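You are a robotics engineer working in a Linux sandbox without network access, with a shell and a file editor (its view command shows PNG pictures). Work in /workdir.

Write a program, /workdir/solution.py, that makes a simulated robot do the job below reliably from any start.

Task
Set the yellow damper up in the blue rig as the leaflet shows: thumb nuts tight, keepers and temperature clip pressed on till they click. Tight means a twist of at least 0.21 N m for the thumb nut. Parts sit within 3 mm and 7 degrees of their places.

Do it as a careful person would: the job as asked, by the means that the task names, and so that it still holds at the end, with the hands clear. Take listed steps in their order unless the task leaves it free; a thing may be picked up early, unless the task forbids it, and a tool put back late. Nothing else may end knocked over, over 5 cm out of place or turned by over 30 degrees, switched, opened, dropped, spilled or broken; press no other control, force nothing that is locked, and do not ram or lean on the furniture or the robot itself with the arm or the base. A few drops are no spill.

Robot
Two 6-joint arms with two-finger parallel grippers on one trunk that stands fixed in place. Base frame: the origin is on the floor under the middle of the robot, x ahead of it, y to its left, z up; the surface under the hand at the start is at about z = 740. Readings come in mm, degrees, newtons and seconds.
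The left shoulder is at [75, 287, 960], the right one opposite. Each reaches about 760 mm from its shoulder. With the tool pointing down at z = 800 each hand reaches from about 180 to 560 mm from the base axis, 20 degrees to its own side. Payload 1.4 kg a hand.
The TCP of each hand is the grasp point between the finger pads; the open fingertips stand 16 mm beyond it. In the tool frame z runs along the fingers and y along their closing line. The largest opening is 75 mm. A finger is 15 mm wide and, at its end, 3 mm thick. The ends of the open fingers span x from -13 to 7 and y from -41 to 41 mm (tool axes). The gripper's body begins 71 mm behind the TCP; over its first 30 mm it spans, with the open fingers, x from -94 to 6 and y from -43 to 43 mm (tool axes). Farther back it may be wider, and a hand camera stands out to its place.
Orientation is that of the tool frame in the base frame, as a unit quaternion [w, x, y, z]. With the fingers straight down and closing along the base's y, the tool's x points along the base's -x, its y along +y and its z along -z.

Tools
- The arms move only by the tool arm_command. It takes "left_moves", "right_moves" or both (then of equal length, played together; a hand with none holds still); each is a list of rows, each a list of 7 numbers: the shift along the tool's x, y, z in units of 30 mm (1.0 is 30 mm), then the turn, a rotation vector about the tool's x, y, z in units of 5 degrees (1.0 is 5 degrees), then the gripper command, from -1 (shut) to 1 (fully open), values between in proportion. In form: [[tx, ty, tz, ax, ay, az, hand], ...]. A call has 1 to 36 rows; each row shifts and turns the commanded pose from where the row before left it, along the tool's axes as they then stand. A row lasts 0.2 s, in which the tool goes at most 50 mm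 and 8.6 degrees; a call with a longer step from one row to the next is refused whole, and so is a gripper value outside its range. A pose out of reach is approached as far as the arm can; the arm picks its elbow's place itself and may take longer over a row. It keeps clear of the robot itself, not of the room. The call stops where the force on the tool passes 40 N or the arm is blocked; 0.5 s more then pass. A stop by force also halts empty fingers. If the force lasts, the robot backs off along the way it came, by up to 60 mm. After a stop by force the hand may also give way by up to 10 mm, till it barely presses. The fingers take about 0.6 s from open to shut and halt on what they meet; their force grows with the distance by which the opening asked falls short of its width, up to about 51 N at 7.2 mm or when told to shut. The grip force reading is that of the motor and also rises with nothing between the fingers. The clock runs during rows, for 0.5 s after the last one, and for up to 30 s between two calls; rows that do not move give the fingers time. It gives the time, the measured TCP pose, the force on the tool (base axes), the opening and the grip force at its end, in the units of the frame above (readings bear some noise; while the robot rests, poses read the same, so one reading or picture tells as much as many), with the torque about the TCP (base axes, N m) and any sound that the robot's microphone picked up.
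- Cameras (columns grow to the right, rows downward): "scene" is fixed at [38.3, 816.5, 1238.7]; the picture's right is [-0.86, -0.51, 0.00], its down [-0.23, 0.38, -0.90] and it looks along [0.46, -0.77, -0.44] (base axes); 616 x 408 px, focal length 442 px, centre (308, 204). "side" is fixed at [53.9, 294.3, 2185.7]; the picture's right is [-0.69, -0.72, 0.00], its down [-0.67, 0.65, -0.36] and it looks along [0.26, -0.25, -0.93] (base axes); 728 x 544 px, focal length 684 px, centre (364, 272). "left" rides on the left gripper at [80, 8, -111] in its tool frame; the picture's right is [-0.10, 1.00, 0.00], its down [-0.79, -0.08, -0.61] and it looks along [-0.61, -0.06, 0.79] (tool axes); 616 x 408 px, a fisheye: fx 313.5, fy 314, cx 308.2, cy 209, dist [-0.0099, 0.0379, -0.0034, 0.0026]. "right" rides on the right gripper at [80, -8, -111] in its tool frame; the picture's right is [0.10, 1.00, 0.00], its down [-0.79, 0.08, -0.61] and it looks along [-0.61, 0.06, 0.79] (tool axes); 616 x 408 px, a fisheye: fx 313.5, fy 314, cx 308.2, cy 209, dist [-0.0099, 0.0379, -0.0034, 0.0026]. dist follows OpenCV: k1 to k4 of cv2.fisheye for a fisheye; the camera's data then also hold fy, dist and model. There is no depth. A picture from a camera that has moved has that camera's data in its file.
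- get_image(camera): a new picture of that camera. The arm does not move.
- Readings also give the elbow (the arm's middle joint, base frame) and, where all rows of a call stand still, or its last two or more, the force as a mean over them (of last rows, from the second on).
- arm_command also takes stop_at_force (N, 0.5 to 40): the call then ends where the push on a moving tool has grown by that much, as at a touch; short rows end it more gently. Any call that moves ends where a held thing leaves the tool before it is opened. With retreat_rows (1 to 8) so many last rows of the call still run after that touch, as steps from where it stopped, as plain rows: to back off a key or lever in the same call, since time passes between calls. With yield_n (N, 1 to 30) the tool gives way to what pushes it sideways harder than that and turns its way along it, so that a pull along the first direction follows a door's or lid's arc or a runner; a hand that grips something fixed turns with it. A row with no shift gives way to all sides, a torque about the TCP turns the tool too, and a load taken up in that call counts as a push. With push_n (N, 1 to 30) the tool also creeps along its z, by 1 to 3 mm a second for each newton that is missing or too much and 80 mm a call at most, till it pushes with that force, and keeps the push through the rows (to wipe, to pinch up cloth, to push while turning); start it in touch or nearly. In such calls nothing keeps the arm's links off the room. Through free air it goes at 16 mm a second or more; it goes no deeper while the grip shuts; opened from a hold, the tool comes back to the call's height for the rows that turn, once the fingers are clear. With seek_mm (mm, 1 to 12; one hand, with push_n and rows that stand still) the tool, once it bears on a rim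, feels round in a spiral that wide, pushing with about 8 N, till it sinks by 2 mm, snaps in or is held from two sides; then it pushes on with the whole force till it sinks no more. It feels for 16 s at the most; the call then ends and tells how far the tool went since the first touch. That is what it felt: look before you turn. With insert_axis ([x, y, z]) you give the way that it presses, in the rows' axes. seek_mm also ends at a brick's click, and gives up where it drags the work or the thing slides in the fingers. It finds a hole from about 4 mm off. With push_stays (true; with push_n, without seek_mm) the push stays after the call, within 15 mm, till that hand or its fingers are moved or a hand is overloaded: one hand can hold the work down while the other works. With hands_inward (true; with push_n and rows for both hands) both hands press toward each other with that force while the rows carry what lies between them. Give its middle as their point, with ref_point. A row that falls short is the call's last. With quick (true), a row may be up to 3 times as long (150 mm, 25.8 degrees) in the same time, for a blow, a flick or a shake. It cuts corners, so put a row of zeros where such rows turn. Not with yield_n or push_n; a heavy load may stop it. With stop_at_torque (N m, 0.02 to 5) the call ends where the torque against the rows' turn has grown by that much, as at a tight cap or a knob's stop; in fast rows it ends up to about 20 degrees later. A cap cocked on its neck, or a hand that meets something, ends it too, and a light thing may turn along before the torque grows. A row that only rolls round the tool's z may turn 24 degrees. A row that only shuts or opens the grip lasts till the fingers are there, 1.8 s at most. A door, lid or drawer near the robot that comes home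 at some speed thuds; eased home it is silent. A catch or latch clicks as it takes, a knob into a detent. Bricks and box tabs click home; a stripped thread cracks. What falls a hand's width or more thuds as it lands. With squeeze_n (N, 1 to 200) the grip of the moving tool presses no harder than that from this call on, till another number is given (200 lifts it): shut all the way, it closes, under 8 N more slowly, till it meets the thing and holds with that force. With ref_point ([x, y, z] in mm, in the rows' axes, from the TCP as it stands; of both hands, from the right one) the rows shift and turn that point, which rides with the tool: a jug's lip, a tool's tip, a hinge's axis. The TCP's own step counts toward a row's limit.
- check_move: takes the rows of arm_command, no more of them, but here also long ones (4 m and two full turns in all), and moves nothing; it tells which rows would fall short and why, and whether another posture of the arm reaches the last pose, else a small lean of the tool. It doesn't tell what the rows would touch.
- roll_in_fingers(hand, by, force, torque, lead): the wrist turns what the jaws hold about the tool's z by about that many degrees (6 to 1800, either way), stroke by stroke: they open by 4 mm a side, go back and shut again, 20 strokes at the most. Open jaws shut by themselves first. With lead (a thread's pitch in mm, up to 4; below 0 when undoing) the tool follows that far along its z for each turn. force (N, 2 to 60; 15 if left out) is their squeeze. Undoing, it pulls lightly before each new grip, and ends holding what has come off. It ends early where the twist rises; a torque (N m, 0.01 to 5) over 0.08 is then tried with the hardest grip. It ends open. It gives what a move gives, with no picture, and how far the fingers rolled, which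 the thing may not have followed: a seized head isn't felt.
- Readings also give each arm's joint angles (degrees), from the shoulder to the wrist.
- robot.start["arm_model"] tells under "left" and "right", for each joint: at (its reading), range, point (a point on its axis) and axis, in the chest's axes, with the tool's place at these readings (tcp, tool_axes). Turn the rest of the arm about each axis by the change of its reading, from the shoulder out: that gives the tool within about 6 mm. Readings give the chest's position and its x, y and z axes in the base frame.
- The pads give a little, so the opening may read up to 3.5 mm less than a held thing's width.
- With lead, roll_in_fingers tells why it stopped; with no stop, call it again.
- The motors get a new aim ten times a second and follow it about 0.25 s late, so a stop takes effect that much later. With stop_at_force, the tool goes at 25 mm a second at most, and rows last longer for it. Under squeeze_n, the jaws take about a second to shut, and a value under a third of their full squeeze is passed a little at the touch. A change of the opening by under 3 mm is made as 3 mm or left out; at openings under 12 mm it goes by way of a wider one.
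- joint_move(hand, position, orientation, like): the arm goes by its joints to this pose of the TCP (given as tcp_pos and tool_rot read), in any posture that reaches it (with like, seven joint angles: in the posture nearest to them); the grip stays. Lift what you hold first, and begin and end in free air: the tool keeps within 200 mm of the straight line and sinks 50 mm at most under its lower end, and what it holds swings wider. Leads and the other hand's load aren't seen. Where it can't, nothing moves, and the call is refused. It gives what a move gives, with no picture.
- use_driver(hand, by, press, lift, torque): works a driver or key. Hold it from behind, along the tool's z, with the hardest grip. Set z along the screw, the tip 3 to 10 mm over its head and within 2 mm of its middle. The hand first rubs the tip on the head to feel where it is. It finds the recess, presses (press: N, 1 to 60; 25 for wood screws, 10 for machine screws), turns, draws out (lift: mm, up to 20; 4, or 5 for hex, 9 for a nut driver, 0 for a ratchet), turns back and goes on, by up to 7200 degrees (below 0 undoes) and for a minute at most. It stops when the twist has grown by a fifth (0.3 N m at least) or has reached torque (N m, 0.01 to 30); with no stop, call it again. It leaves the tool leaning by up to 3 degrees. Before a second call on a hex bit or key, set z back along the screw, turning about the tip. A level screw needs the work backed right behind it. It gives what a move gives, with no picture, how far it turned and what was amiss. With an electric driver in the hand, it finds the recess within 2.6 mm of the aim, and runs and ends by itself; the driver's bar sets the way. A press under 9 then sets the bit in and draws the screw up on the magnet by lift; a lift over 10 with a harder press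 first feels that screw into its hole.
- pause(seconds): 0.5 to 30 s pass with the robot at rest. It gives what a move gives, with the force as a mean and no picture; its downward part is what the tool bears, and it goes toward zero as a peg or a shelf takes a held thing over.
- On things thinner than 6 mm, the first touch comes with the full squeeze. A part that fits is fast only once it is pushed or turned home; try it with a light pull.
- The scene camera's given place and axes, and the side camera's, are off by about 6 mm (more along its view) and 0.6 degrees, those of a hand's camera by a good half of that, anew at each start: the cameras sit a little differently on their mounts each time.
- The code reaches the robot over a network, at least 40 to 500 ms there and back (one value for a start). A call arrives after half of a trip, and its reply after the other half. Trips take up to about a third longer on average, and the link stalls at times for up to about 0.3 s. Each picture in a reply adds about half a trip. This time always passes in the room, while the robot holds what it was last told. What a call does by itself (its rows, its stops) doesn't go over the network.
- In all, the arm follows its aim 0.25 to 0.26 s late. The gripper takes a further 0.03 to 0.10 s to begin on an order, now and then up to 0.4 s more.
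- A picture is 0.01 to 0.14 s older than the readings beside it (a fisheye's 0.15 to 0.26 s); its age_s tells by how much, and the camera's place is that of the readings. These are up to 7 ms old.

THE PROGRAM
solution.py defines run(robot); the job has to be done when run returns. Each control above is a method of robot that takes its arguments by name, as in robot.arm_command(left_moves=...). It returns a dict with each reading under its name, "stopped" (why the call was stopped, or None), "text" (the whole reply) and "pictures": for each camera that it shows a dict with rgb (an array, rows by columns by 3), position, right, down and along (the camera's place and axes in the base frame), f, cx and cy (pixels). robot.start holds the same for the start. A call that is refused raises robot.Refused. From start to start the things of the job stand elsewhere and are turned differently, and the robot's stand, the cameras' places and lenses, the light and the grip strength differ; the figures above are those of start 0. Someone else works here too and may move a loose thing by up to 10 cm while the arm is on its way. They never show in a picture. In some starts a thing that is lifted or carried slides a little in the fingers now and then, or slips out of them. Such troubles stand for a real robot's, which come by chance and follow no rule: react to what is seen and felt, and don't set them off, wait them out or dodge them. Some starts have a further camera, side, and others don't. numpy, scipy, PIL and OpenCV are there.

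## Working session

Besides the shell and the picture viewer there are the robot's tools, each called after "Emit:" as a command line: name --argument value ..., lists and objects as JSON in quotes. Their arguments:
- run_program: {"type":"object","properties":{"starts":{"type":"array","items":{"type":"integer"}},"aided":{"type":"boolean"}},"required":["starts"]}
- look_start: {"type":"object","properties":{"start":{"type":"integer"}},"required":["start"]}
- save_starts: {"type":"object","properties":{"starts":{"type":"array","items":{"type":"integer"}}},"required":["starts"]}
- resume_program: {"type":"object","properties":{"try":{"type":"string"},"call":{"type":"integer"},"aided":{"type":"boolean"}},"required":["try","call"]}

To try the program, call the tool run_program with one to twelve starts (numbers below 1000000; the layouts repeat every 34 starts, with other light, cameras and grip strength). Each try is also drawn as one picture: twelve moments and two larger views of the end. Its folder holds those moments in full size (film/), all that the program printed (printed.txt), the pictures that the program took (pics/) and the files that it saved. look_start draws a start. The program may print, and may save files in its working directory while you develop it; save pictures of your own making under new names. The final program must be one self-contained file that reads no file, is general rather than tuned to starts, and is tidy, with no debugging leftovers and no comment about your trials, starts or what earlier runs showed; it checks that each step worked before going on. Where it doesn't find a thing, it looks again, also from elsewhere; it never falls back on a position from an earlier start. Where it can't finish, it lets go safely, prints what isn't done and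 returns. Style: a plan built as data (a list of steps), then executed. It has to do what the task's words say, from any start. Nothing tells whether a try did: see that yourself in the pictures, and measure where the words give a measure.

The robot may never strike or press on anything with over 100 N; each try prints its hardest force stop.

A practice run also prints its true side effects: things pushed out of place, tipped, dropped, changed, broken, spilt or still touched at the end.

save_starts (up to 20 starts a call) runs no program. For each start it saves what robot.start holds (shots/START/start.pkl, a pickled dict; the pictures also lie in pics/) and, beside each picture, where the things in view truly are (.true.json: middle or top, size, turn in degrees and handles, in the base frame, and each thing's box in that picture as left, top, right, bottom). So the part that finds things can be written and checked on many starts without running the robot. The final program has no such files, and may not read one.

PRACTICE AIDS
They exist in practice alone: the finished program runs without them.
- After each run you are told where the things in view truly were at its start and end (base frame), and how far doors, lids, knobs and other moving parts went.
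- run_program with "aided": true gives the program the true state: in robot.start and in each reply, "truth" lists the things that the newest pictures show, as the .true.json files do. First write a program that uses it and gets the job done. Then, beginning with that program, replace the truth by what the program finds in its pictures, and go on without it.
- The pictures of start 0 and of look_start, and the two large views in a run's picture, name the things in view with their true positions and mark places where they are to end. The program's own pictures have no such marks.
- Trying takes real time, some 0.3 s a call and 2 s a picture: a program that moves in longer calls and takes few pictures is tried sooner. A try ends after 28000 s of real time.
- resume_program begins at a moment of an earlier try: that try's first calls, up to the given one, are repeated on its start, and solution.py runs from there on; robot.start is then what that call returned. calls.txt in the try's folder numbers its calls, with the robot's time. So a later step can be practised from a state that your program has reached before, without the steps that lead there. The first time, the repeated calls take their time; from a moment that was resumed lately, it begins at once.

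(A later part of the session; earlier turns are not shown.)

View /workdir/v/a.png

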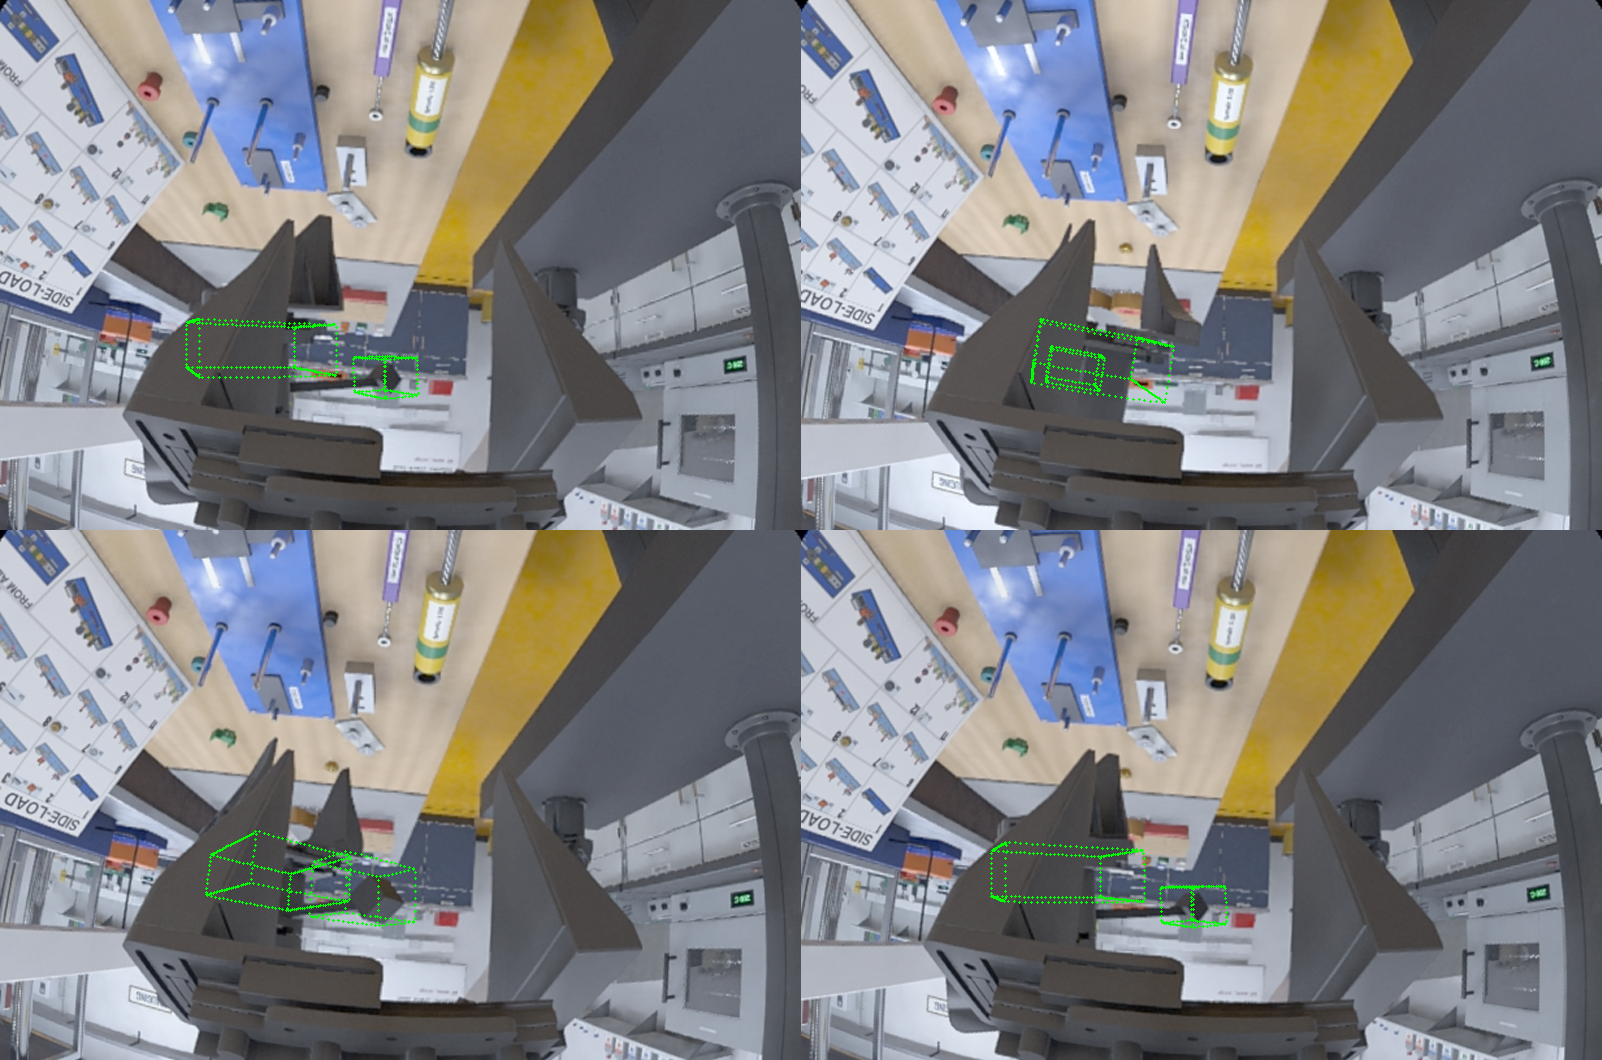

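```bash
cd /workdir && wc -l src/*.py && cat build.sh && cat dev.py && cat solution.py
```

```text
   79 src/a_geom.py
  107 src/b_arm.py
  132 src/c_shape.py
   69 src/d_models.py
  138 src/d_parts.py
  140 src/e_view.py
  144 src/f_hand.py
  122 src/g_calibrate.py
  122 src/h_find.py
  163 src/i_plan.py
   36 src/j_steps.py
   92 src/k_bench.py
 1344 total
#!/bin/bash
cd /workdir; cat src/[a-y]_*.py > sol.py
import sys;sys.path.insert(0,'/workdir')
import sol
from sol import *
import pickle,time,os,re
np.set_printoptions(suppress=True,precision=2,linewidth=200)
KINDS={k.name:k for k in vars(sol).values() if isinstance(k,Kind)}
TRUE={'load cell':'load cell','crosshead':'crosshead block','damper':'test damper','spacer':'eye spacer','bush':'eye bush','washer':'eye washer','weight':'load weight','sensor':'stroke sensor','saddle':'load saddle','thumb nut':'thumb nut','keeper':'sensor keeper'}
class Spy:
    def __init__(s,robot,n=0): s.r=robot;s.n=n;s.start=robot.start;s.Refused=robot.Refused;s.truth=None;s.t=robot.start.get('time_s',0);s.f=open('calls.log','a')
    def __getattr__(s,k):
        def call(**kw):
            r=getattr(s.r,k)(**kw);s.n+=1;s.truth=r.get('truth',s.truth);s.t=r.get('time_s',s.t)
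            h='left' if 'left_moves' in kw or kw.get('hand')=='left' else 'right'
            if k!='get_image':
                t=r['text'];ex=[l for l in t.split('\n') if not re.match(r'(left|right)[_ ]|time_s|chest',l)]
                s.f.write('%d %s %.1f %s %s F%s T%s w%s %s %s\n'%(s.n,k,s.t,h,r.get(h+'_tcp_pos'),r.get(h+'_ft_force'),r.get(h+'_wrist_torque'),r.get(h+'_grip_width'),{a:(len(b) if 'moves' in a else b) for a,b in kw.items() if a not in('position','orientation','like','hand')},' | '.join(ex)[:600]));s.f.flush()
            return r
        return call
class G: spy=None;k=0;last=None;f=None;views=[]
def say(*a):
    if G.f is None: G.f=open('log.txt','a')
    print('[%d %.0f]'%(G.spy.n,G.spy.t),*[('%.2f'%x if isinstance(x,float) else x) for x in a],file=G.f,flush=True)
def note(*a):
    if len(a)>1 and isinstance(a[1],View):
        v,bodies,fit=a[1:4]
        if G.last is None or G.last[0] is not v:
            G.k+=1;G.last=(v,cv2.resize(v.rgb[...,::-1].copy(),None,fx=2,fy=2,interpolation=cv2.INTER_CUBIC))
            os.makedirs('o',exist_ok=True)
        im=G.last[1];col=(255,0,255) if a[0]!='rig' else (0,255,0)
        for u in v.project(v.visible_edges(bodies)[0]): cv2.circle(im,tuple(((u+.5)*32-8).astype(int)),12,col,-1,cv2.LINE_AA,4)
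        cv2.imwrite('o/%04d.jpg'%G.spy.n,im)
        names={id(k.shape):k.name for k in KINDS.values()}
        with open('views.pkl','ab') as f: pickle.dump(dict(n=G.spy.n,tag=a[0],png=cv2.imencode('.png',v.rgb)[1],free=cv2.imencode('.png',v.free)[1],pose=v.pose,focal=v.focal,centre=v.centre,lens=v.lens,tool=v.pose@inverse(v.hand.mount),hand=v.hand.name,wood=v.hand.wood,bodies=[(names.get(id(s),'rig'),p) for s,p in bodies],truth=G.spy.truth,support=fit.support),f)
        say(a[0],'step',fit.step,'sup',fit.support,'n',fit.count,*a[4:])
    else: say(*a)
sol.note=note
def dump(b,name):
    hs=[{k:v for k,v in vars(h).items() if k!='robot'} for h in b.hands]
    ex={k:v for k,v in vars(b).items() if k not in('hands','loose','placed','working','views')}
    pickle.dump((G.spy.n,hs,[[(t.kind.name,t.pose) for t in L] for L in (b.loose,b.placed)],b.working and b.working.name),open(name+'.pkl','wb'));say('checkpoint',name)
def restore(robot,path):
    n,hs,L,w=pickle.load(open(path,'rb'));G.spy=Spy(robot,n);b=Bench.__new__(Bench);b.hands=[]
    for d in hs:
        h=Hand.__new__(Hand);vars(h).update(d);h.robot=G.spy;b.hands.append(h)
    b.loose,b.placed=[[Thing(KINDS[k],p) for k,p in l] for l in L];b.working=next((h for h in b.hands if h.name==w),None)
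    return b
def fresh(robot):
    G.spy=Spy(robot);return Bench(G.spy)
def tr(kind):
    return [(t['centre'],t['yaw'],t['tilt'],t['foot_top_z']) for t in G.spy.truth or [] if t['name']==TRUE.get(kind.name) or 'clip' in t['name'] and kind is CLIP]
import sys; sys.path.insert(0,'/workdir')
from dev import *
def run(robot):
    b=fresh(robot);b.survey();dump(b,'c0')
    L,R=b.hands;out=[]
    def at(h,P,yaw,p,roll=0): return frame(P,pointing(yaw,p)@turn(Z,roll))
    for op in (75,0):
      for yaw in (0,-80,80) if op else (0,):
        L.opening=op;L.swing(backward(1,at(L,(400,80,930),yaw-30,10)),2)
        R.swing(backward(-1,frame((330,-120,1010),pointing(90,35))),3)
        v=R.look();out.append((v.rgb,v.pose,L.pose,v.focal,v.centre,v.lens))
    pickle.dump(out,open('hand.pkl','wb'))
    b.park(L);b.park(R);b.working=None
    te=Terrain(b.bodies())
    for p,roll,op in [(55,0,40),(62,0,40),(68,0,40),(-40,0,40),(-48,0,40),(68,90,0),(75,90,0)]:
        P=np.array([60,-470,70.]) if p>0 else np.array([-170,-480,70.])
        T=frame(P,pointing(-15 if p>0 else -30,p)@turn(Z,roll));R.opening=op
        say('slack',slack(R.joints_for(T)),te.headroom(apply(shifted(T,-60*Z),HOUSING)*(1,1,0),14))
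        if slack(R.joints_for(T))<2 or te.headroom(apply(T,HOUSING)*(1,1,0),14)<0: continue
        b.travel(R,T,te)
        zs=[]
        for k in range(22):
            R.slide(shifted(T,-(k+1)*3*Z),3);zs.append((R.pose[2,3],R.force[2],np.degrees(np.arcsin(R.pose[2,2]))+90,R.torque[1]))
            if k>3 and R.force[2]-zs[2][1]>7: break
        say(p,roll,np.array(zs).T)
        R.slide(T,8)
```

```bash
cd /workdir && cat src/a_geom.py src/b_arm.py src/c_shape.py src/d_models.py
```

```text
import copy
import functools
import itertools
from dataclasses import dataclass, field

import cv2
import numpy as np
from scipy import ndimage
from scipy.optimize import least_squares
from scipy.spatial.transform import Rotation

# ---------------------------------------------------------------- geometry (mm, degrees)

X, Y, Z = np.eye(3)


def turn(axis, degrees):
    """Rotation matrix about a unit axis."""
    return cv2.Rodrigues(np.radians(degrees) * np.asarray(axis, float))[0]


def frame(position=(0, 0, 0), rotation=None):
    """A 4 x 4 pose."""
    pose = np.eye(4)
    pose[:3, 3] = position
    if rotation is not None:
        pose[:3, :3] = rotation
    return pose


def flat(x, y, z, yaw=0.0):
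    """An upright pose."""
    return frame((x, y, z), turn(Z, yaw))


def inverse(pose):
    return frame(-pose[:3, :3].T @ pose[:3, 3], pose[:3, :3].T)


def apply(pose, points):
    return np.asarray(points, float) @ pose[:3, :3].T + pose[:3, 3]


def shifted(pose, shift):
    return frame(pose[:3, 3] + shift, pose[:3, :3])


def nudged(pose, step, about=None):
    """The pose moved by step = (shift, rotation vector), turning about a point."""
    about = pose[:3, 3] if about is None else about
    rotation = turn(step[3:], 1.0)
    return frame(rotation @ (pose[:3, 3] - about) + about + step[:3], rotation @ pose[:3, :3])


def rotation_vector(rotation):
    return np.degrees(Rotation.from_matrix(rotation).as_rotvec())


def difference(pose, origin):
    """The step that nudges origin onto pose."""
    return np.r_[pose[:3, 3] - origin[:3, 3], rotation_vector(pose[:3, :3] @ origin[:3, :3].T)]


def yaw_of(pose):
    return np.degrees(np.arctan2(pose[1, 0] - pose[0, 1], pose[0, 0] + pose[1, 1]))


def tilt_of(pose):
    return np.degrees(np.arccos(np.clip(pose[2, 2], -1, 1)))


def wrap(degrees, period=360.0):
    return (degrees + period / 2) % period - period / 2


def norm(vector):
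    return np.linalg.norm(vector, axis=-1)


# ---------------------------------------------------------------- arm kinematics

SIDES = {"left": 1.0, "right": -1.0}
LOWEST = np.array([-148.0, -88.0, 13.8, -88.0, 2.0, -118.0])
HIGHEST = np.array([173.0, 118.0, 175.0, 88.0, 178.0, 118.0])
UPPER_ARM, FOREARM, FOREARM_BEND, WRIST_LINK = 264.0, np.hypot(245, 60), np.arctan2(60, 245), 74.0
WRIST_IN_TOOL = np.array([-44.0, 0.0, -166.3])


def dot(first, second):
    return (first * second).sum(-1, keepdims=True)


def shoulder(side):
    return np.array([60.0, 300.0 * side, 960.0])


def skeleton(side, joints):
    """For joint angles (..., 6): the tool's poses, a point on each joint's axis, and those axes."""
    q1, q2, q3, q4, q5, q6 = np.moveaxis(np.radians(joints)[..., None], -2, 0)
    out = X * np.cos(q1) - side * Y * np.sin(q1)
    across = np.cross(Z, out)

    def raised(angle):
        return out * np.sin(angle) + Z * np.cos(angle)

    base = shoulder(side) + 20 * out
    elbow = base + UPPER_ARM * raised(q2)
    cuff = elbow + FOREARM * raised(q2 + q3 - FOREARM_BEND)
    link, back = raised(q2 + q3 + q4), raised(q2 + q3 + q4 + np.pi / 2)
    wrist = cuff + WRIST_LINK * link
    z = link * np.sin(q5) - side * across * np.cos(q5)
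    x = back * np.cos(q6) - side * np.cross(z, back) * np.sin(q6)
    poses = np.zeros(x.shape[:-1] + (4, 4))
    poses[..., :3, :] = np.stack([x, np.cross(z, x), z, wrist - WRIST_IN_TOOL[0] * x - WRIST_IN_TOOL[2] * z], -1)
    poses[..., 3, 3] = 1
    return (poses, np.stack([base - 20 * out, base, elbow, cuff, wrist, wrist], -2),
            np.stack([0 * out - side * Z, across, across, across, -side * back, -side * z], -2))


def forward(side, joints):
    return skeleton(side, joints)[0]


def backward(side, poses):
    """Joint angles for tool poses (..., 4, 4). Out of reach, the elbow comes out overstretched."""
    x, z = poses[..., :3, 0], poses[..., :3, 2]
    reach = poses[..., :3, 3] + WRIST_IN_TOOL[0] * x + WRIST_IN_TOOL[2] * z - shoulder(side)
    radius = norm(reach[..., :2])[..., None]
    out = reach * (1, 1, 0) / radius
    pitch = np.arctan2(dot(z, out), z[..., 2:]) % (2 * np.pi)
    q5 = np.arccos(np.clip(-side * dot(z, np.cross(Z, out)), -1, 1))
    far, high = radius - 20 - WRIST_LINK * np.sin(pitch), reach[..., 2:] - WRIST_LINK * np.cos(pitch)
    cosine = (far ** 2 + high ** 2 - UPPER_ARM ** 2 - FOREARM ** 2) / (2 * UPPER_ARM * FOREARM)
    bend = np.arccos(np.clip(cosine, -1, 1)) - np.maximum(cosine - 1, 0)
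    q2 = np.arctan2(far, high) - np.arctan2(FOREARM * np.sin(bend), UPPER_ARM + FOREARM * np.cos(bend))
    q3 = bend + FOREARM_BEND
    back = out * np.cos(pitch) - Z * np.sin(pitch)
    q6 = -side * np.arctan2(dot(np.cross(back, x), z), dot(back, x))
    q1 = -side * np.arctan2(out[..., 1:2], out[..., :1])
    return np.degrees(np.concatenate([q1, q2, q3, pitch - q2 - q3, q5, q6], -1))


def slack(joints):
    """Degrees to the nearest joint limit, or to where the upper arm leans on the chest."""
    room = np.minimum(joints - LOWEST, HIGHEST - joints)
    room[..., 1] = np.minimum(room[..., 1], joints[..., 1] + 22)
    room[..., 2] = np.minimum((joints[..., 2] - LOWEST[2] - 8) / 2, HIGHEST[2] - joints[..., 2])
    return room.min(-1)


def trunk_gap(poses):
    """How far tool poses in the base frame are from where the arm refuses to go."""
    balls = np.array([(73, 0, -127, 13), (-22, 0, -35, 42), (-30, 0, -84, 58)])
    centres = poses[..., ::2, :3] @ balls[:, :3].T + poses[..., ::2, 3:] - ((172,), (871,))
    return (np.linalg.norm(np.maximum(centres, 0), axis=-2) - balls[:, 3]).min(-1)


def jacobian(side, joints, point):
    """How a point of the tool shifts (mm) and turns (degrees) for a degree of each joint."""
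    pose, points, axes = skeleton(side, joints)
    return np.c_[np.radians(np.cross(axes, apply(pose, point) - points)), axes].T


def gravity_torques(side, joints):
    """About what each joint bears of the arm's own weight (N m)."""
    poses, points, axes = skeleton(side, joints)
    centres = [(points[..., j, :] + points[..., j + 1, :]) / 2 for j in (1, 2, 3)]
    centres += [points[..., 4, :] + along * poses[..., :3, 2] for along in (20, 80)]
    torques = np.zeros(np.shape(joints))
    for last, (mass, centre) in enumerate(zip((1.4, 1.0, 0.45, 0.4, 0.7), centres), 2):
        moments = np.cross(centre[..., None, :] - points, -9.81e-3 * mass * Z)
        torques[..., :last] += dot(moments, axes)[..., :last, 0]
    return torques


def pointing(yaw=0.0, pitch=0.0):
    """Tool rotation: fingers down, then swung by pitch toward the heading yaw."""
    return turn(Z, yaw) @ turn(Y, -pitch) @ np.diag([-1.0, 1.0, -1.0])


def heading(side, position):
    """The direction from the shoulder to a place."""
    offset = np.asarray(position)[:2] - shoulder(side)[:2]
    return np.degrees(np.arctan2(offset[1], offset[0]))


# ---------------------------------------------------------------- shapes

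class Shape:
    """Boxes and cylinders, with the edges of them that show in a picture."""

    def __init__(self, spacing=2.0):
        self.spacing = spacing
        self.boxes, self.cylinders, self.outlines = [], [], []
        self.points, self.tangents = np.zeros((0, 3)), np.zeros((0, 3))

    def _add(self, points, tangents):
        self.points = np.vstack([self.points, points])
        self.tangents = np.vstack([self.tangents, np.broadcast_to(tangents, points.shape)])
        return self

    def _along(self, length):
        count = max(2, int(length / self.spacing))
        return (np.arange(count) + 0.5) / count

    def line(self, start, end):
        start, span = np.array(start, float), np.subtract(end, start)
        return self._add(start + self._along(norm(span))[:, None] * span, span / norm(span))

    def path(self, corners):
        for start, end in zip(corners, corners[1:]):
            self.line(start, end)
        return self

    def rectangle(self, xs, ys, z):
        return self.path([(xs[i], ys[j], z) for i, j in ((0, 0), (1, 0), (1, 1), (0, 1), (0, 0))])

    def circle(self, centre, radius, axis=2):
        angles = 2 * np.pi * self._along(max(2 * np.pi * radius, 12 * self.spacing))[:, None]
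        u, v = np.eye(3)[(axis + 1) % 3], np.eye(3)[(axis + 2) % 3]
        return self._add(centre + radius * (u * np.cos(angles) + v * np.sin(angles)),
                         v * np.cos(angles) - u * np.sin(angles))

    def box(self, xs, ys, zs, edges="top sides"):
        self.boxes.append(np.array([xs, ys, zs], float).T)
        if "top" in edges:
            self.rectangle(xs, ys, zs[1])
        if "foot" in edges:
            self.rectangle(xs, ys, zs[0])
        if "sides" in edges:
            for x, y in itertools.product(xs, ys):
                self.line((x, y, zs[0]), (x, y, zs[1]))
        return self

    def cylinder(self, centre, radius, span, edges="top sides", axis=2):
        """centre: the two coordinates across the axis; span: the two ends along it."""
        foot, top = (np.insert(np.array(centre, float), axis, end) for end in span)
        self.cylinders.append((foot, radius, span[1] - span[0], axis))
        if "top" in edges:
            self.circle(top, radius, axis)
        if "foot" in edges:
            self.circle(foot, radius, axis)
        if "sides" in edges:
            self.outlines.append((foot + self._along(span[1] - span[0])[:, None] * (top - foot),
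                                  radius, np.eye(3)[axis]))
        return self

    @property
    def reach(self):
        """How far the shape goes from its origin."""
        return norm(self.points).max()

    def edges(self, eye):
        """Points and tangents of all edges, with the cylinders' outlines as seen from eye."""
        points, tangents = [self.points], [self.tangents]
        for spine, radius, axis in self.outlines:
            toward = eye - spine[0]
            toward = toward - (toward @ axis) * axis
            distance = norm(toward)
            if distance > 1.5 * radius:
                cosine = radius / distance
                across = np.cross(axis, toward) * np.sqrt(1 - cosine ** 2)
                for side in (1, -1):
                    points.append(spine + (toward * cosine + side * across) * cosine)
                    tangents.append(np.broadcast_to(axis, spine.shape))
        return np.vstack(points), np.vstack(tangents)

    def hides(self, eye, points, grow=-0.25):
        """Which of the points lie behind the solids, grown by a margin, as seen from eye."""
        rays = points - eye
        rays = np.where(np.abs(rays) < 1e-9, 1e-9, rays)
        hidden = np.zeros(len(points), bool)
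        for low, high in self.boxes:
            first, second = (low - grow - eye) / rays, (high + grow - eye) / rays
            enter, leave = np.minimum(first, second).max(1), np.maximum(first, second).min(1)
            hidden |= (enter < leave) & (enter < 1) & (leave > 0)
        for foot, radius, length, axis in self.cylinders:
            across = [(axis + 1) % 3, (axis + 2) % 3]
            start, step = (eye - foot)[across], rays[:, across]
            a, b = (step * step).sum(1), step @ start
            root = np.sqrt(np.maximum(b * b - a * (start @ start - (radius + grow) ** 2), 0))
            first = (foot[axis] - grow - eye[axis]) / rays[:, axis]
            second = (foot[axis] + length + grow - eye[axis]) / rays[:, axis]
            enter = np.maximum(np.minimum(first, second), (-b - root) / a)
            leave = np.minimum(np.maximum(first, second), (-b + root) / a)
            hidden |= (enter < leave) & (enter < 1) & (leave > 0)
        return hidden

    def skin(self, spacing):
        """Points all over the solids' surfaces."""
        def steps(low, high):
            return np.linspace(low, high, int(np.ceil((high - low) / spacing)) + 1)

        faces = []
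        for box, axis in itertools.product(self.boxes, range(3)):
            lines = [box[:, axis] if other == axis else steps(*box[:, other]) for other in range(3)]
            faces.append(np.stack(np.meshgrid(*lines), -1).reshape(-1, 3))
        for foot, radius, length, axis in self.cylinders:
            rims = [(radius, along) for along in steps(0, length)]
            rims += itertools.product(steps(0, radius)[:-1], (0, length))
            for size, along in rims:
                angles = steps(0, 2 * np.pi * size) / max(size, 1e-9)
                faces.append(foot + np.insert(size * np.c_[np.cos(angles), np.sin(angles)], axis, along, 1))
        return np.vstack(faces)

    def distance(self, points):
        """How far each point is from the solids (negative inside)."""
        nearest = np.full(points.shape[:-1], np.inf)
        gaps = [np.maximum(low - points, points - high) for low, high in self.boxes]
        for foot, radius, length, axis in self.cylinders:
            offset = points - foot
            gaps.append(np.stack([norm(np.delete(offset, axis, -1)) - radius,
                                  np.abs(offset[..., axis] - length / 2) - length / 2], -1))
        for gap in gaps:
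            nearest = np.minimum(nearest, norm(np.maximum(gap, 0)) + np.minimum(gap.max(-1), 0))
        return nearest


# ---------------------------------------------------------------- the rig and the hand

TABLE = 740.0
PLATE = np.array([[-88.0, 58.0], [-243.0, 247.4]])
FULL_OPENING = 75.0


def rig_shape():
    """The rig; x = 0 is the damper's axis and z = 0 the table."""
    rig = Shape(2.5).box(*PLATE, (2, 12), "top foot")
    rig.box(PLATE[0] + (2, -2), PLATE[1] + (2, -2), (0, 14), "")
    rig.box((-22.4, 22.4), (125.7, 230.4), (12, 18), "top")
    rig.box((-31.4, 31.4), (-150.2, -81.7), (12, 18.3), "top")
    rig.box((-75.3, -31), (-118.1, -97.7), (12, 18.3), "")
    rig.path([(-33, -118.1, 18.4), (-75.3, -118.1, 18.4), (-75.3, -97.7, 18.4), (-33, -97.7, 18.4)])
    rig.box((-28, 28), (-243, -163), (12, 61.5), "")
    rig.rectangle((-40.1, -27.6), (156.8, 217.3), 14.3).rectangle((-15.3, 15.3), (-233.1, -172.5), 62.4)
    rig.spacing = 1.2
    for x, y in itertools.product((-75.9, 46.3), (-230.9, 235.2)):
        rig.circle((x, y, 16.6), 4.1)
    for dowel in ((0, 214), (0, 188), (17, -131), (-17, -131)):
        rig.cylinder(dowel, 3.7, (18, 41.3), "top")
    for post in ((34, 27), (-34, 27)):
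        rig.cylinder(post, 3.8, (18, 100.6), "top").cylinder(post, 8.1, (12, 18), "top")
    for stud in ((-66, 92), (-66, -108)):
        rig.cylinder(stud, 6.7, (12, 33), "top").cylinder(stud, 2.3, (33, 50.3), "top")
    return rig


def finger_outlines():
    """The open fingers' outlines as their camera sees them, in the tool frame."""
    fingers = Shape(1.5)
    for side in (-1, 1):
        for outline in ([(-7.2, 0.5, 14), (-14.7, 0.5, 7), (-42.2, 0.5, -35)],
                        [(6, 3.7, 11), (7.6, 6.8, -13.5), (7.4, 20.2, -45)]):
            fingers.path([(x, side * (FULL_OPENING / 2 + y), z) for x, y, z in outline])
    fingers.spacing = 0.25
    for side in (-1, 1):
        fingers.line((4, side * 38.0, 18.7), (4, side * 40.0, 18.7))
    return fingers


def finger_pieces(opening):
    """Corners of the convex pieces of the fingers and of their rack, in the tool frame."""
    levels = [(17, -8, 6, 3.5), (-13.5, -28, 8, 7), (-62, -60, 10, 27)]  # z, back, front, thickness
    pieces = [np.array([(x, side * (opening / 2 + y), z) for z, back, front, thickness in pair
                        for x in (back, front) for y in (0, thickness)])
              for pair in zip(levels, levels[1:]) for side in (-1, 1)]
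    return pieces + [np.array(list(itertools.product((-60, 10), (y, y + 25), (-56, -100))), float)
                     for y in np.arange(-62.5, 60, 25)]


def finger_skin():
    """Points on the inner and outer faces of the finger on the +y side, as if the grip were shut."""
    inner, outer = [], []
    for z in (17, 12, 7, 1, -5, -11, -18, -25, -32, -40, -48, -56, -64):
        back, front, thickness = (np.interp(-z, (-17, 13.5, 62), ends) for ends in ((-8, -28, -60), (6, 8, 10), (3.3, 7, 27)))
        for x in np.linspace(back, front, int((front - back) / (5 if z > -15 else 8)) + 2):
            inner += [(x, 0, z)] * (z > -20)
            outer.append((x, thickness, z))
    return np.array(inner), np.array(outer)


RIG = rig_shape()
INNER_FACE, OUTER_FACE = finger_skin()
HOUSING = Shape().box((-94, 10), (-45, 45), (-110, -71), "").box((-60, 10), (-62, 62), (-100, -60), "")
HOUSING = HOUSING.box((66, 102), (-28, 28), (-135, -100), "").skin(20)
```

```bash
cd /workdir && cat src/d_parts.py src/e_view.py
```

```text
# ---------------------------------------------------------------- the parts (z = 0 at the bottom)

def ring(radius, bore, height):
    shape = Shape(1.2).cylinder((0, 0), radius, (0.5, height - 0.4), "top foot sides")
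    return shape.circle((0, 0, height), bore)


def block(xs, ys, height, holes, pin_top):
    """A block with dowel holes and an upright pin at the origin."""
    shape = Shape(1.5).box(xs, ys, (0.5, height - 0.3), "top foot sides")
    for hole in holes:
        shape.circle((*hole, height), 3.9)
    return shape.cylinder((0, 0), 4.7, (height, pin_top - 1.2), "top sides")


def bush_shape():
    shape = Shape(1.2).cylinder((0, 0), 14.4, (20.8, 26.7), "top foot").circle((0, 0, 27), 4.9)
    return shape.cylinder((0, 0), 10, (1.8, 20.8), "foot sides")


def keeper_shape():
    return Shape(1.0).cylinder((0, 0), 7.8, (0.8, 13), "foot sides").cylinder((0, 0), 6.3, (13, 14.7), "top")


def damper_shape():
    shape = Shape(1.5)
    for y in (-125, 125):
        shape.cylinder((0, y), 16.6, (9, 27.6), "top foot sides").circle((0, y, 27.6), 11.1)
    shape.spacing = 2.5
    shape.cylinder((0, 18), 17.7, (-17, 105.4), "top foot sides", 1).cylinder((0, 18), 5.5, (-108, -17), "sides", 1)
    return shape.circle((0, 54.4, 18), 17.7, 1).circle((0, 75.3, 18), 17.7, 1)


def sensor_shape():
    shape = Shape(1.2)
    for y in (-100.5, 100.5):
        shape.cylinder((0, y), 7.4, (5, 11), "top").circle((0, y, 11), 3.7)
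    shape.spacing = 2.0
    shape.box((-8, 8), (-22, 85), (1.7, 14.5), "top foot sides").rectangle((-4.9, 4.9), (0, 60.5), 15.5)
    return shape.cylinder((0, 8), 2.5, (-93, -22), "", 1)


def clip_shape():
    shape = Shape(1.5).box((-22.6, 22.6), (-9.4, 9.4), (26.4, 30.3), "top foot sides")
    for xs in ((-22.7, -19.2), (19.2, 22.7)):
        shape.box(xs, (-9.4, 9.4), (0, 26.4), "foot sides")
    return shape.box((-11.9, 11.9), (-8.5, 8.5), (30.3, 47.7), "top sides")


def stand_shape():
    shape = Shape(2.0).box((-25, 25), (-55, 55), (0.5, 6), "top")
    for y in (-30, 30):
        shape.cylinder((0, y), 8, (6, 19), "").cylinder((0, y), 3.5, (19, 26), "")
    return shape


def leaflet_shape():
    """The leaflet, which leans back from its foot at x = 0."""
    shape, lean = Shape(4.0), 0.554
    for z in range(0, 280, 20):
        shape.box((lean * z, lean * z + 40), (-210, 210), (z, z + 20), "")
    return shape.path([(100 * lean, -210, 100), (0, -210, 2), (0, 210, 2), (100 * lean, 210, 100)])


def holds(points, axes, width, cost=0.0):
    """Ways to pinch a part: where the fingers' ends meet it, and along which axis. Later points cost more."""
    return [(np.array(point, float), axis, width, cost + 0.25 * rank) for rank, point in enumerate(points) for axis in axes]


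def up(x, y, heights):
    return [(x, y, z) for z in heights]


ACROSS, LENGTHWISE = (X, -X), (Y, -Y)
ALL_ROUND = [turn(Z, yaw) @ X for yaw in range(0, 360, 15)]
UPRIGHT = frame()
ROUND = 24


@dataclass(eq=False)
class Kind:
    name: str
    shape: Shape
    colours: tuple             # its colours, as the pictures are sorted into them
    level: float               # the height at which its outline is sought
    symmetry: int = 1          # how many times it repeats in a turn about its z
    holds: list = field(default_factory=list)
    rests: tuple = (UPRIGHT,)  # the poses in which it can lie on the table


LEAFLET = Kind("leaflet", leaflet_shape(), ("grey", "teal", "blue"), 2)
STAND = Kind("washer stand", stand_shape(), ("grey",), 2, 2)
LOAD_CELL = Kind("load cell", block((-18, 18), (-16, 82), 22, [(0, 42), (0, 68)], 71), ("grey", "purple"), 8, 1,
                 holds([(0, y, 14) for y in (32, 42, 22)], ACROSS, 36) + holds(up(0, 0, (36, 46)), ALL_ROUND, 9.6, 2))
CROSSHEAD = Kind("crosshead", block((-28, 28), (-41.6, 17.2), 21, [(-17, -27.6), (17, -27.6)], 71), ("red",), 8, 1,
                 holds([(0, y, 14) for y in (-12, -4)], ACROSS, 56) + holds([(0, -12.2, 14)], LENGTHWISE, 59)
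                 + holds(up(0, 0, (36, 46)), ALL_ROUND, 9.6, 1))
SPACER = Kind("spacer", ring(14.2, 4.9, 12), ("teal",), 8, ROUND, holds(up(0, 0, (9.5, 11, 12.5, 14)), [X], 29))
DAMPER = Kind("damper", damper_shape(), ("yellow", "green", "grey"), 18, 1,
              [hold for roll in range(-24, 25, 8) for hold in holds(
                  [(0, y, 18) - deep * turn(Y, roll) @ Z for y in (25, 35, 45, 55) for deep in (3, -1)],
                  [turn(Y, roll) @ axis for axis in ACROSS], 36, abs(roll) / 8)])
BUSH = Kind("bush", bush_shape(), ("red",), 18, ROUND, holds(up(0, 0, (24, 26, 28, 30)), [X], 29))
WASHER = Kind("washer", ring(15.8, 5.5, 3), ("grey",), 2, ROUND, holds(up(0, 0, (3, 4.5, 6)), [X], 32))
NUT = Kind("thumb nut", ring(14.6, 5.3, 16), ("yellow",), 8, ROUND, holds(up(0, 0, (10, 11.5, 13, 14.5)), [X], 30))
SENSOR = Kind("sensor", sensor_shape(), ("purple", "grey"), 8, 1,
              holds([(0, y, z) for y in (20, 5, 35, 50) for z in (10, 13)], ACROSS, 16)
              + holds([(0, -34, z) for z in (10, 12.5)], ACROSS, 5, 8))
KEEPER = Kind("keeper", keeper_shape(), ("grey",), 8, ROUND, holds(up(0, 0, (9.5, 11, 12.5, 14)), [X], 16))
CLIP = Kind("temperature clip", clip_shape(), ("green",), 8, 2,
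            holds([(0, y, z) for z in (41, 44) for y in (0, 3)], ACROSS, 24) + holds(up(0, 0, (38, 41)), [Y], 18),
            (frame((0, 25, 9.7), turn(X, 90)), UPRIGHT))
SADDLE = Kind("saddle", block((-46, 46), (-13, 13), 11.5, [(-34, 0), (34, 0)], 45), ("grey",), 8, 2,
              holds(up(0, 0, (9.5, 11, 12.5)), [Y], 26) + holds(up(0, 0, (25, 30)), ALL_ROUND[:12], 9.6, 1))
WEIGHT = Kind("weight", ring(24.8, 5.4, 14), ("grey",), 8, ROUND, holds(up(0, 0, (9.5, 11, 12.5, 14)), [X], 50))


@dataclass(eq=False)
class Thing:
    kind: Kind
    pose: np.ndarray

    @property
    def body(self):
        return self.kind.shape, self.pose

    def distance(self, points):
        return self.kind.shape.distance(apply(inverse(self.pose), points))

    def overlaps(self, other):
        return other.distance(apply(self.pose, self.kind.shape.points)).min() < -2 or self.apart(other.pose) < 12

    def apart(self, pose):
        """How far its middle is from where it would be at that pose."""
        middle = self.kind.shape.points.mean(0)
        return norm(apply(self.pose, middle) - apply(pose, middle))


# ---------------------------------------------------------------- pictures and edge fitting

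TONES = np.array([[0.25, 1, 0.5], [0.5, -1, 0.5], [0.25, 0, -1]], np.float32)  # light, red, yellow


def given_camera_pose(picture):
    axes = np.array([picture["right"], picture["down"], picture["along"]], float).T
    return frame(picture["position"], Rotation.from_matrix(axes).as_matrix())


def sample(image, pixels, how=cv2.INTER_LINEAR):
    return cv2.remap(image, pixels.astype(np.float32), None, how)


class View:
    """A picture of a hand camera; pose is the camera's (x right, y down, z along)."""

    def __init__(self, picture, pose):
        self.pose = pose
        self.rgb = np.ascontiguousarray(picture["rgb"], np.uint8)
        self.focal = np.array([picture["f"], picture.get("fy", picture["f"])])
        self.centre = np.array([picture["cx"], picture["cy"]])
        self.lens = np.r_[np.asarray(picture["dist"], float)[::-1], 1.0]
        self.free = np.zeros(self.rgb.shape[:2], np.uint8)
        self.free[4:-4, 4:-4] = 1
        self.hand = self.links = self.labels = None

    def project(self, points):
        local = (points - self.pose[:3, 3]) @ self.pose[:3, :3]
        radius = np.maximum(norm(local[..., :2]), 1e-9)
        angle = np.arctan2(radius, local[..., 2])
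        bent = angle * np.polyval(self.lens, np.minimum(angle, 1.5) ** 2)
        return self.centre + self.focal * local[..., :2] * (bent / radius)[..., None]

    def rays(self, pixels):
        """The pixels' directions in the camera's axes."""
        offset = (np.asarray(pixels, float) - self.centre) / self.focal
        bent = np.maximum(norm(offset), 1e-9)
        angle = bent
        for _ in range(8):
            angle = bent / np.polyval(self.lens, angle ** 2)
        return np.concatenate([offset * (np.sin(angle) / bent)[..., None], np.cos(angle)[..., None]], -1)

    def blank_out(self, points, margin):
        """Marks what the points' hull covers as not showing the scene."""
        hull = cv2.convexHull(self.project(points).round().astype(np.int32))
        cv2.fillPoly(self.free, [hull], 0)
        cv2.polylines(self.free, [hull], True, 0, 2 * margin + 1)

    def sees(self, points):
        return sample(self.free, self.project(points)[None], cv2.INTER_NEAREST)[0] > 0

    def visible_edges(self, bodies, others=()):
        """Edge points and tangents of bodies = [(shape, pose)] that nothing hides."""
        eye = self.pose[:3, 3]
        found = [(shape.edges(apply(inverse(pose), eye)), pose) for shape, pose in bodies]
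        points = np.vstack([apply(pose, edge[0]) for edge, pose in found])
        tangents = np.vstack([edge[1] @ pose[:3, :3].T for edge, pose in found])
        keep = self.sees(points)
        for group, grow in ((bodies, -0.25), (others, 1.5)):
            for shape, pose in group:
                back = inverse(pose)
                keep[keep] = ~shape.hides(apply(back, eye), apply(back, points[keep]), grow)
        return points[keep], tangents[keep]

    def edge_profiles(self, points, tangents, reach):
        """For each edge point: its normal's gradient by the point's place, and the contrast
        at half-pixel steps along that normal."""
        pixels = self.project(points)
        slopes = np.stack([(self.project(points + 0.1 * axis) - pixels) / 0.1 for axis in np.eye(3)], -1)
        along = np.einsum("nij,nj->ni", slopes, tangents)
        along /= np.maximum(norm(along), 1e-9)[:, None]
        normals = along[:, ::-1] * (1, -1)
        steps = np.arange(-2 * reach - 4, 2 * reach + 5) / 2
        places = pixels[:, None] + steps[:, None] * normals[:, None]
        tones = sum(sample(self.rgb, places + side * along[:, None], cv2.INTER_CUBIC) @ TONES
                    for side in (-1.0, 0.0, 1.0)) / 3
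        contrast = norm(tones[:, 3:] + tones[:, 2:-1] - tones[:, 1:-2] - tones[:, :-3]) / 2
        contrast = (contrast[:, 1:] + contrast[:, :-1]) / (2 * tones[..., 0].mean(1, keepdims=True) + 60)
        contrast *= sample(self.free, places[:, 2:-2], cv2.INTER_NEAREST)
        return np.einsum("ni,nij->nj", normals, slopes), contrast


def on_level(eye, rays, z):
    """Where rays from eye meet the level z."""
    return eye + rays * ((z - eye[..., 2]) / np.minimum(rays[..., 2], -1e-3))[..., None]


def nearest_edges(contrast, expected, width):
    """For each profile the offset (pixels) of the likeliest edge about expected, and its strength."""
    left, middle, right = contrast[:, :-2], contrast[:, 1:-1], contrast[:, 2:]
    peaks = (middle > left) & (middle >= right) & (left > 0) & (right > 0)
    steps = (np.arange(middle.shape[1]) - middle.shape[1] // 2) / 2
    offsets = steps + (right - left) / np.maximum(2 * middle - left - right, 1e-6) / 4
    strength = peaks * middle ** 2 / (middle ** 2 + 0.12 ** 2)
    score = strength * np.sqrt(middle) * np.exp(-0.5 * ((steps - expected[:, None]) / width) ** 2)
    best = np.arange(len(score)), score.argmax(1)
    return np.where(peaks[best], offsets[best], 0), strength[best]


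@dataclass
class Fit:
    step: np.ndarray         # how the bodies have to be nudged
    information: np.ndarray  # inverse covariance of that step, from the pictures alone
    support: float           # share of the visible edges that the pictures confirm
    count: int               # number of visible edge points


def fit_edges(views, bodies, about, spread, others=(), reaches=(8, 4, 2, 2)):
    """Moves bodies = [(shape, pose)] as one, about a point, until their edges lie on those in
    the views. spread: standard deviations (or the covariance) of the six-part step."""
    spread = np.asarray(spread, float)
    prior = np.linalg.inv(spread if spread.ndim == 2 else np.diag(np.maximum(spread, 1e-3) ** 2))
    step, fit = np.zeros(6), Fit(np.zeros(6), np.zeros((6, 6)), 0.0, 0)
    for reach in reaches:
        moved = [(shape, nudged(pose, step, about)) for shape, pose in bodies]
        rows, contrasts = [], []
        for view in views:
            points, tangents = view.visible_edges(moved, others)
            if len(points):
                gradient, contrast = view.edge_profiles(points, tangents, reach)
                rows.append(np.c_[gradient, np.radians(np.cross(points - about - step[:3], gradient))])
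                contrasts.append(contrast)
        if sum(map(len, rows)) < 8:
            return Fit(step, np.zeros((6, 6)), 0.0, 0)
        rows, contrast, change = np.vstack(rows), np.vstack(contrasts), np.zeros(6)
        for width in np.geomspace(reach, max(reach / 3, 0.8), 4):
            offsets, strength = nearest_edges(contrast, rows @ change, width)
            for _ in range(2):
                miss = offsets - rows @ change
                weights = strength / (1 + (miss / width) ** 2) ** 2
                information = (rows.T * weights) @ rows / max(width, 1.5) ** 2
                pull = (rows.T * weights) @ offsets / max(width, 1.5) ** 2
                change = np.linalg.solve(information + prior, pull - prior @ step)
        step = difference(nudged(nudged(frame(about), step), change), frame(about))
        support = np.mean(strength / (1 + (offsets - rows @ change) ** 4))
        fit = Fit(step, information, float(support), len(rows))
    return fit
```

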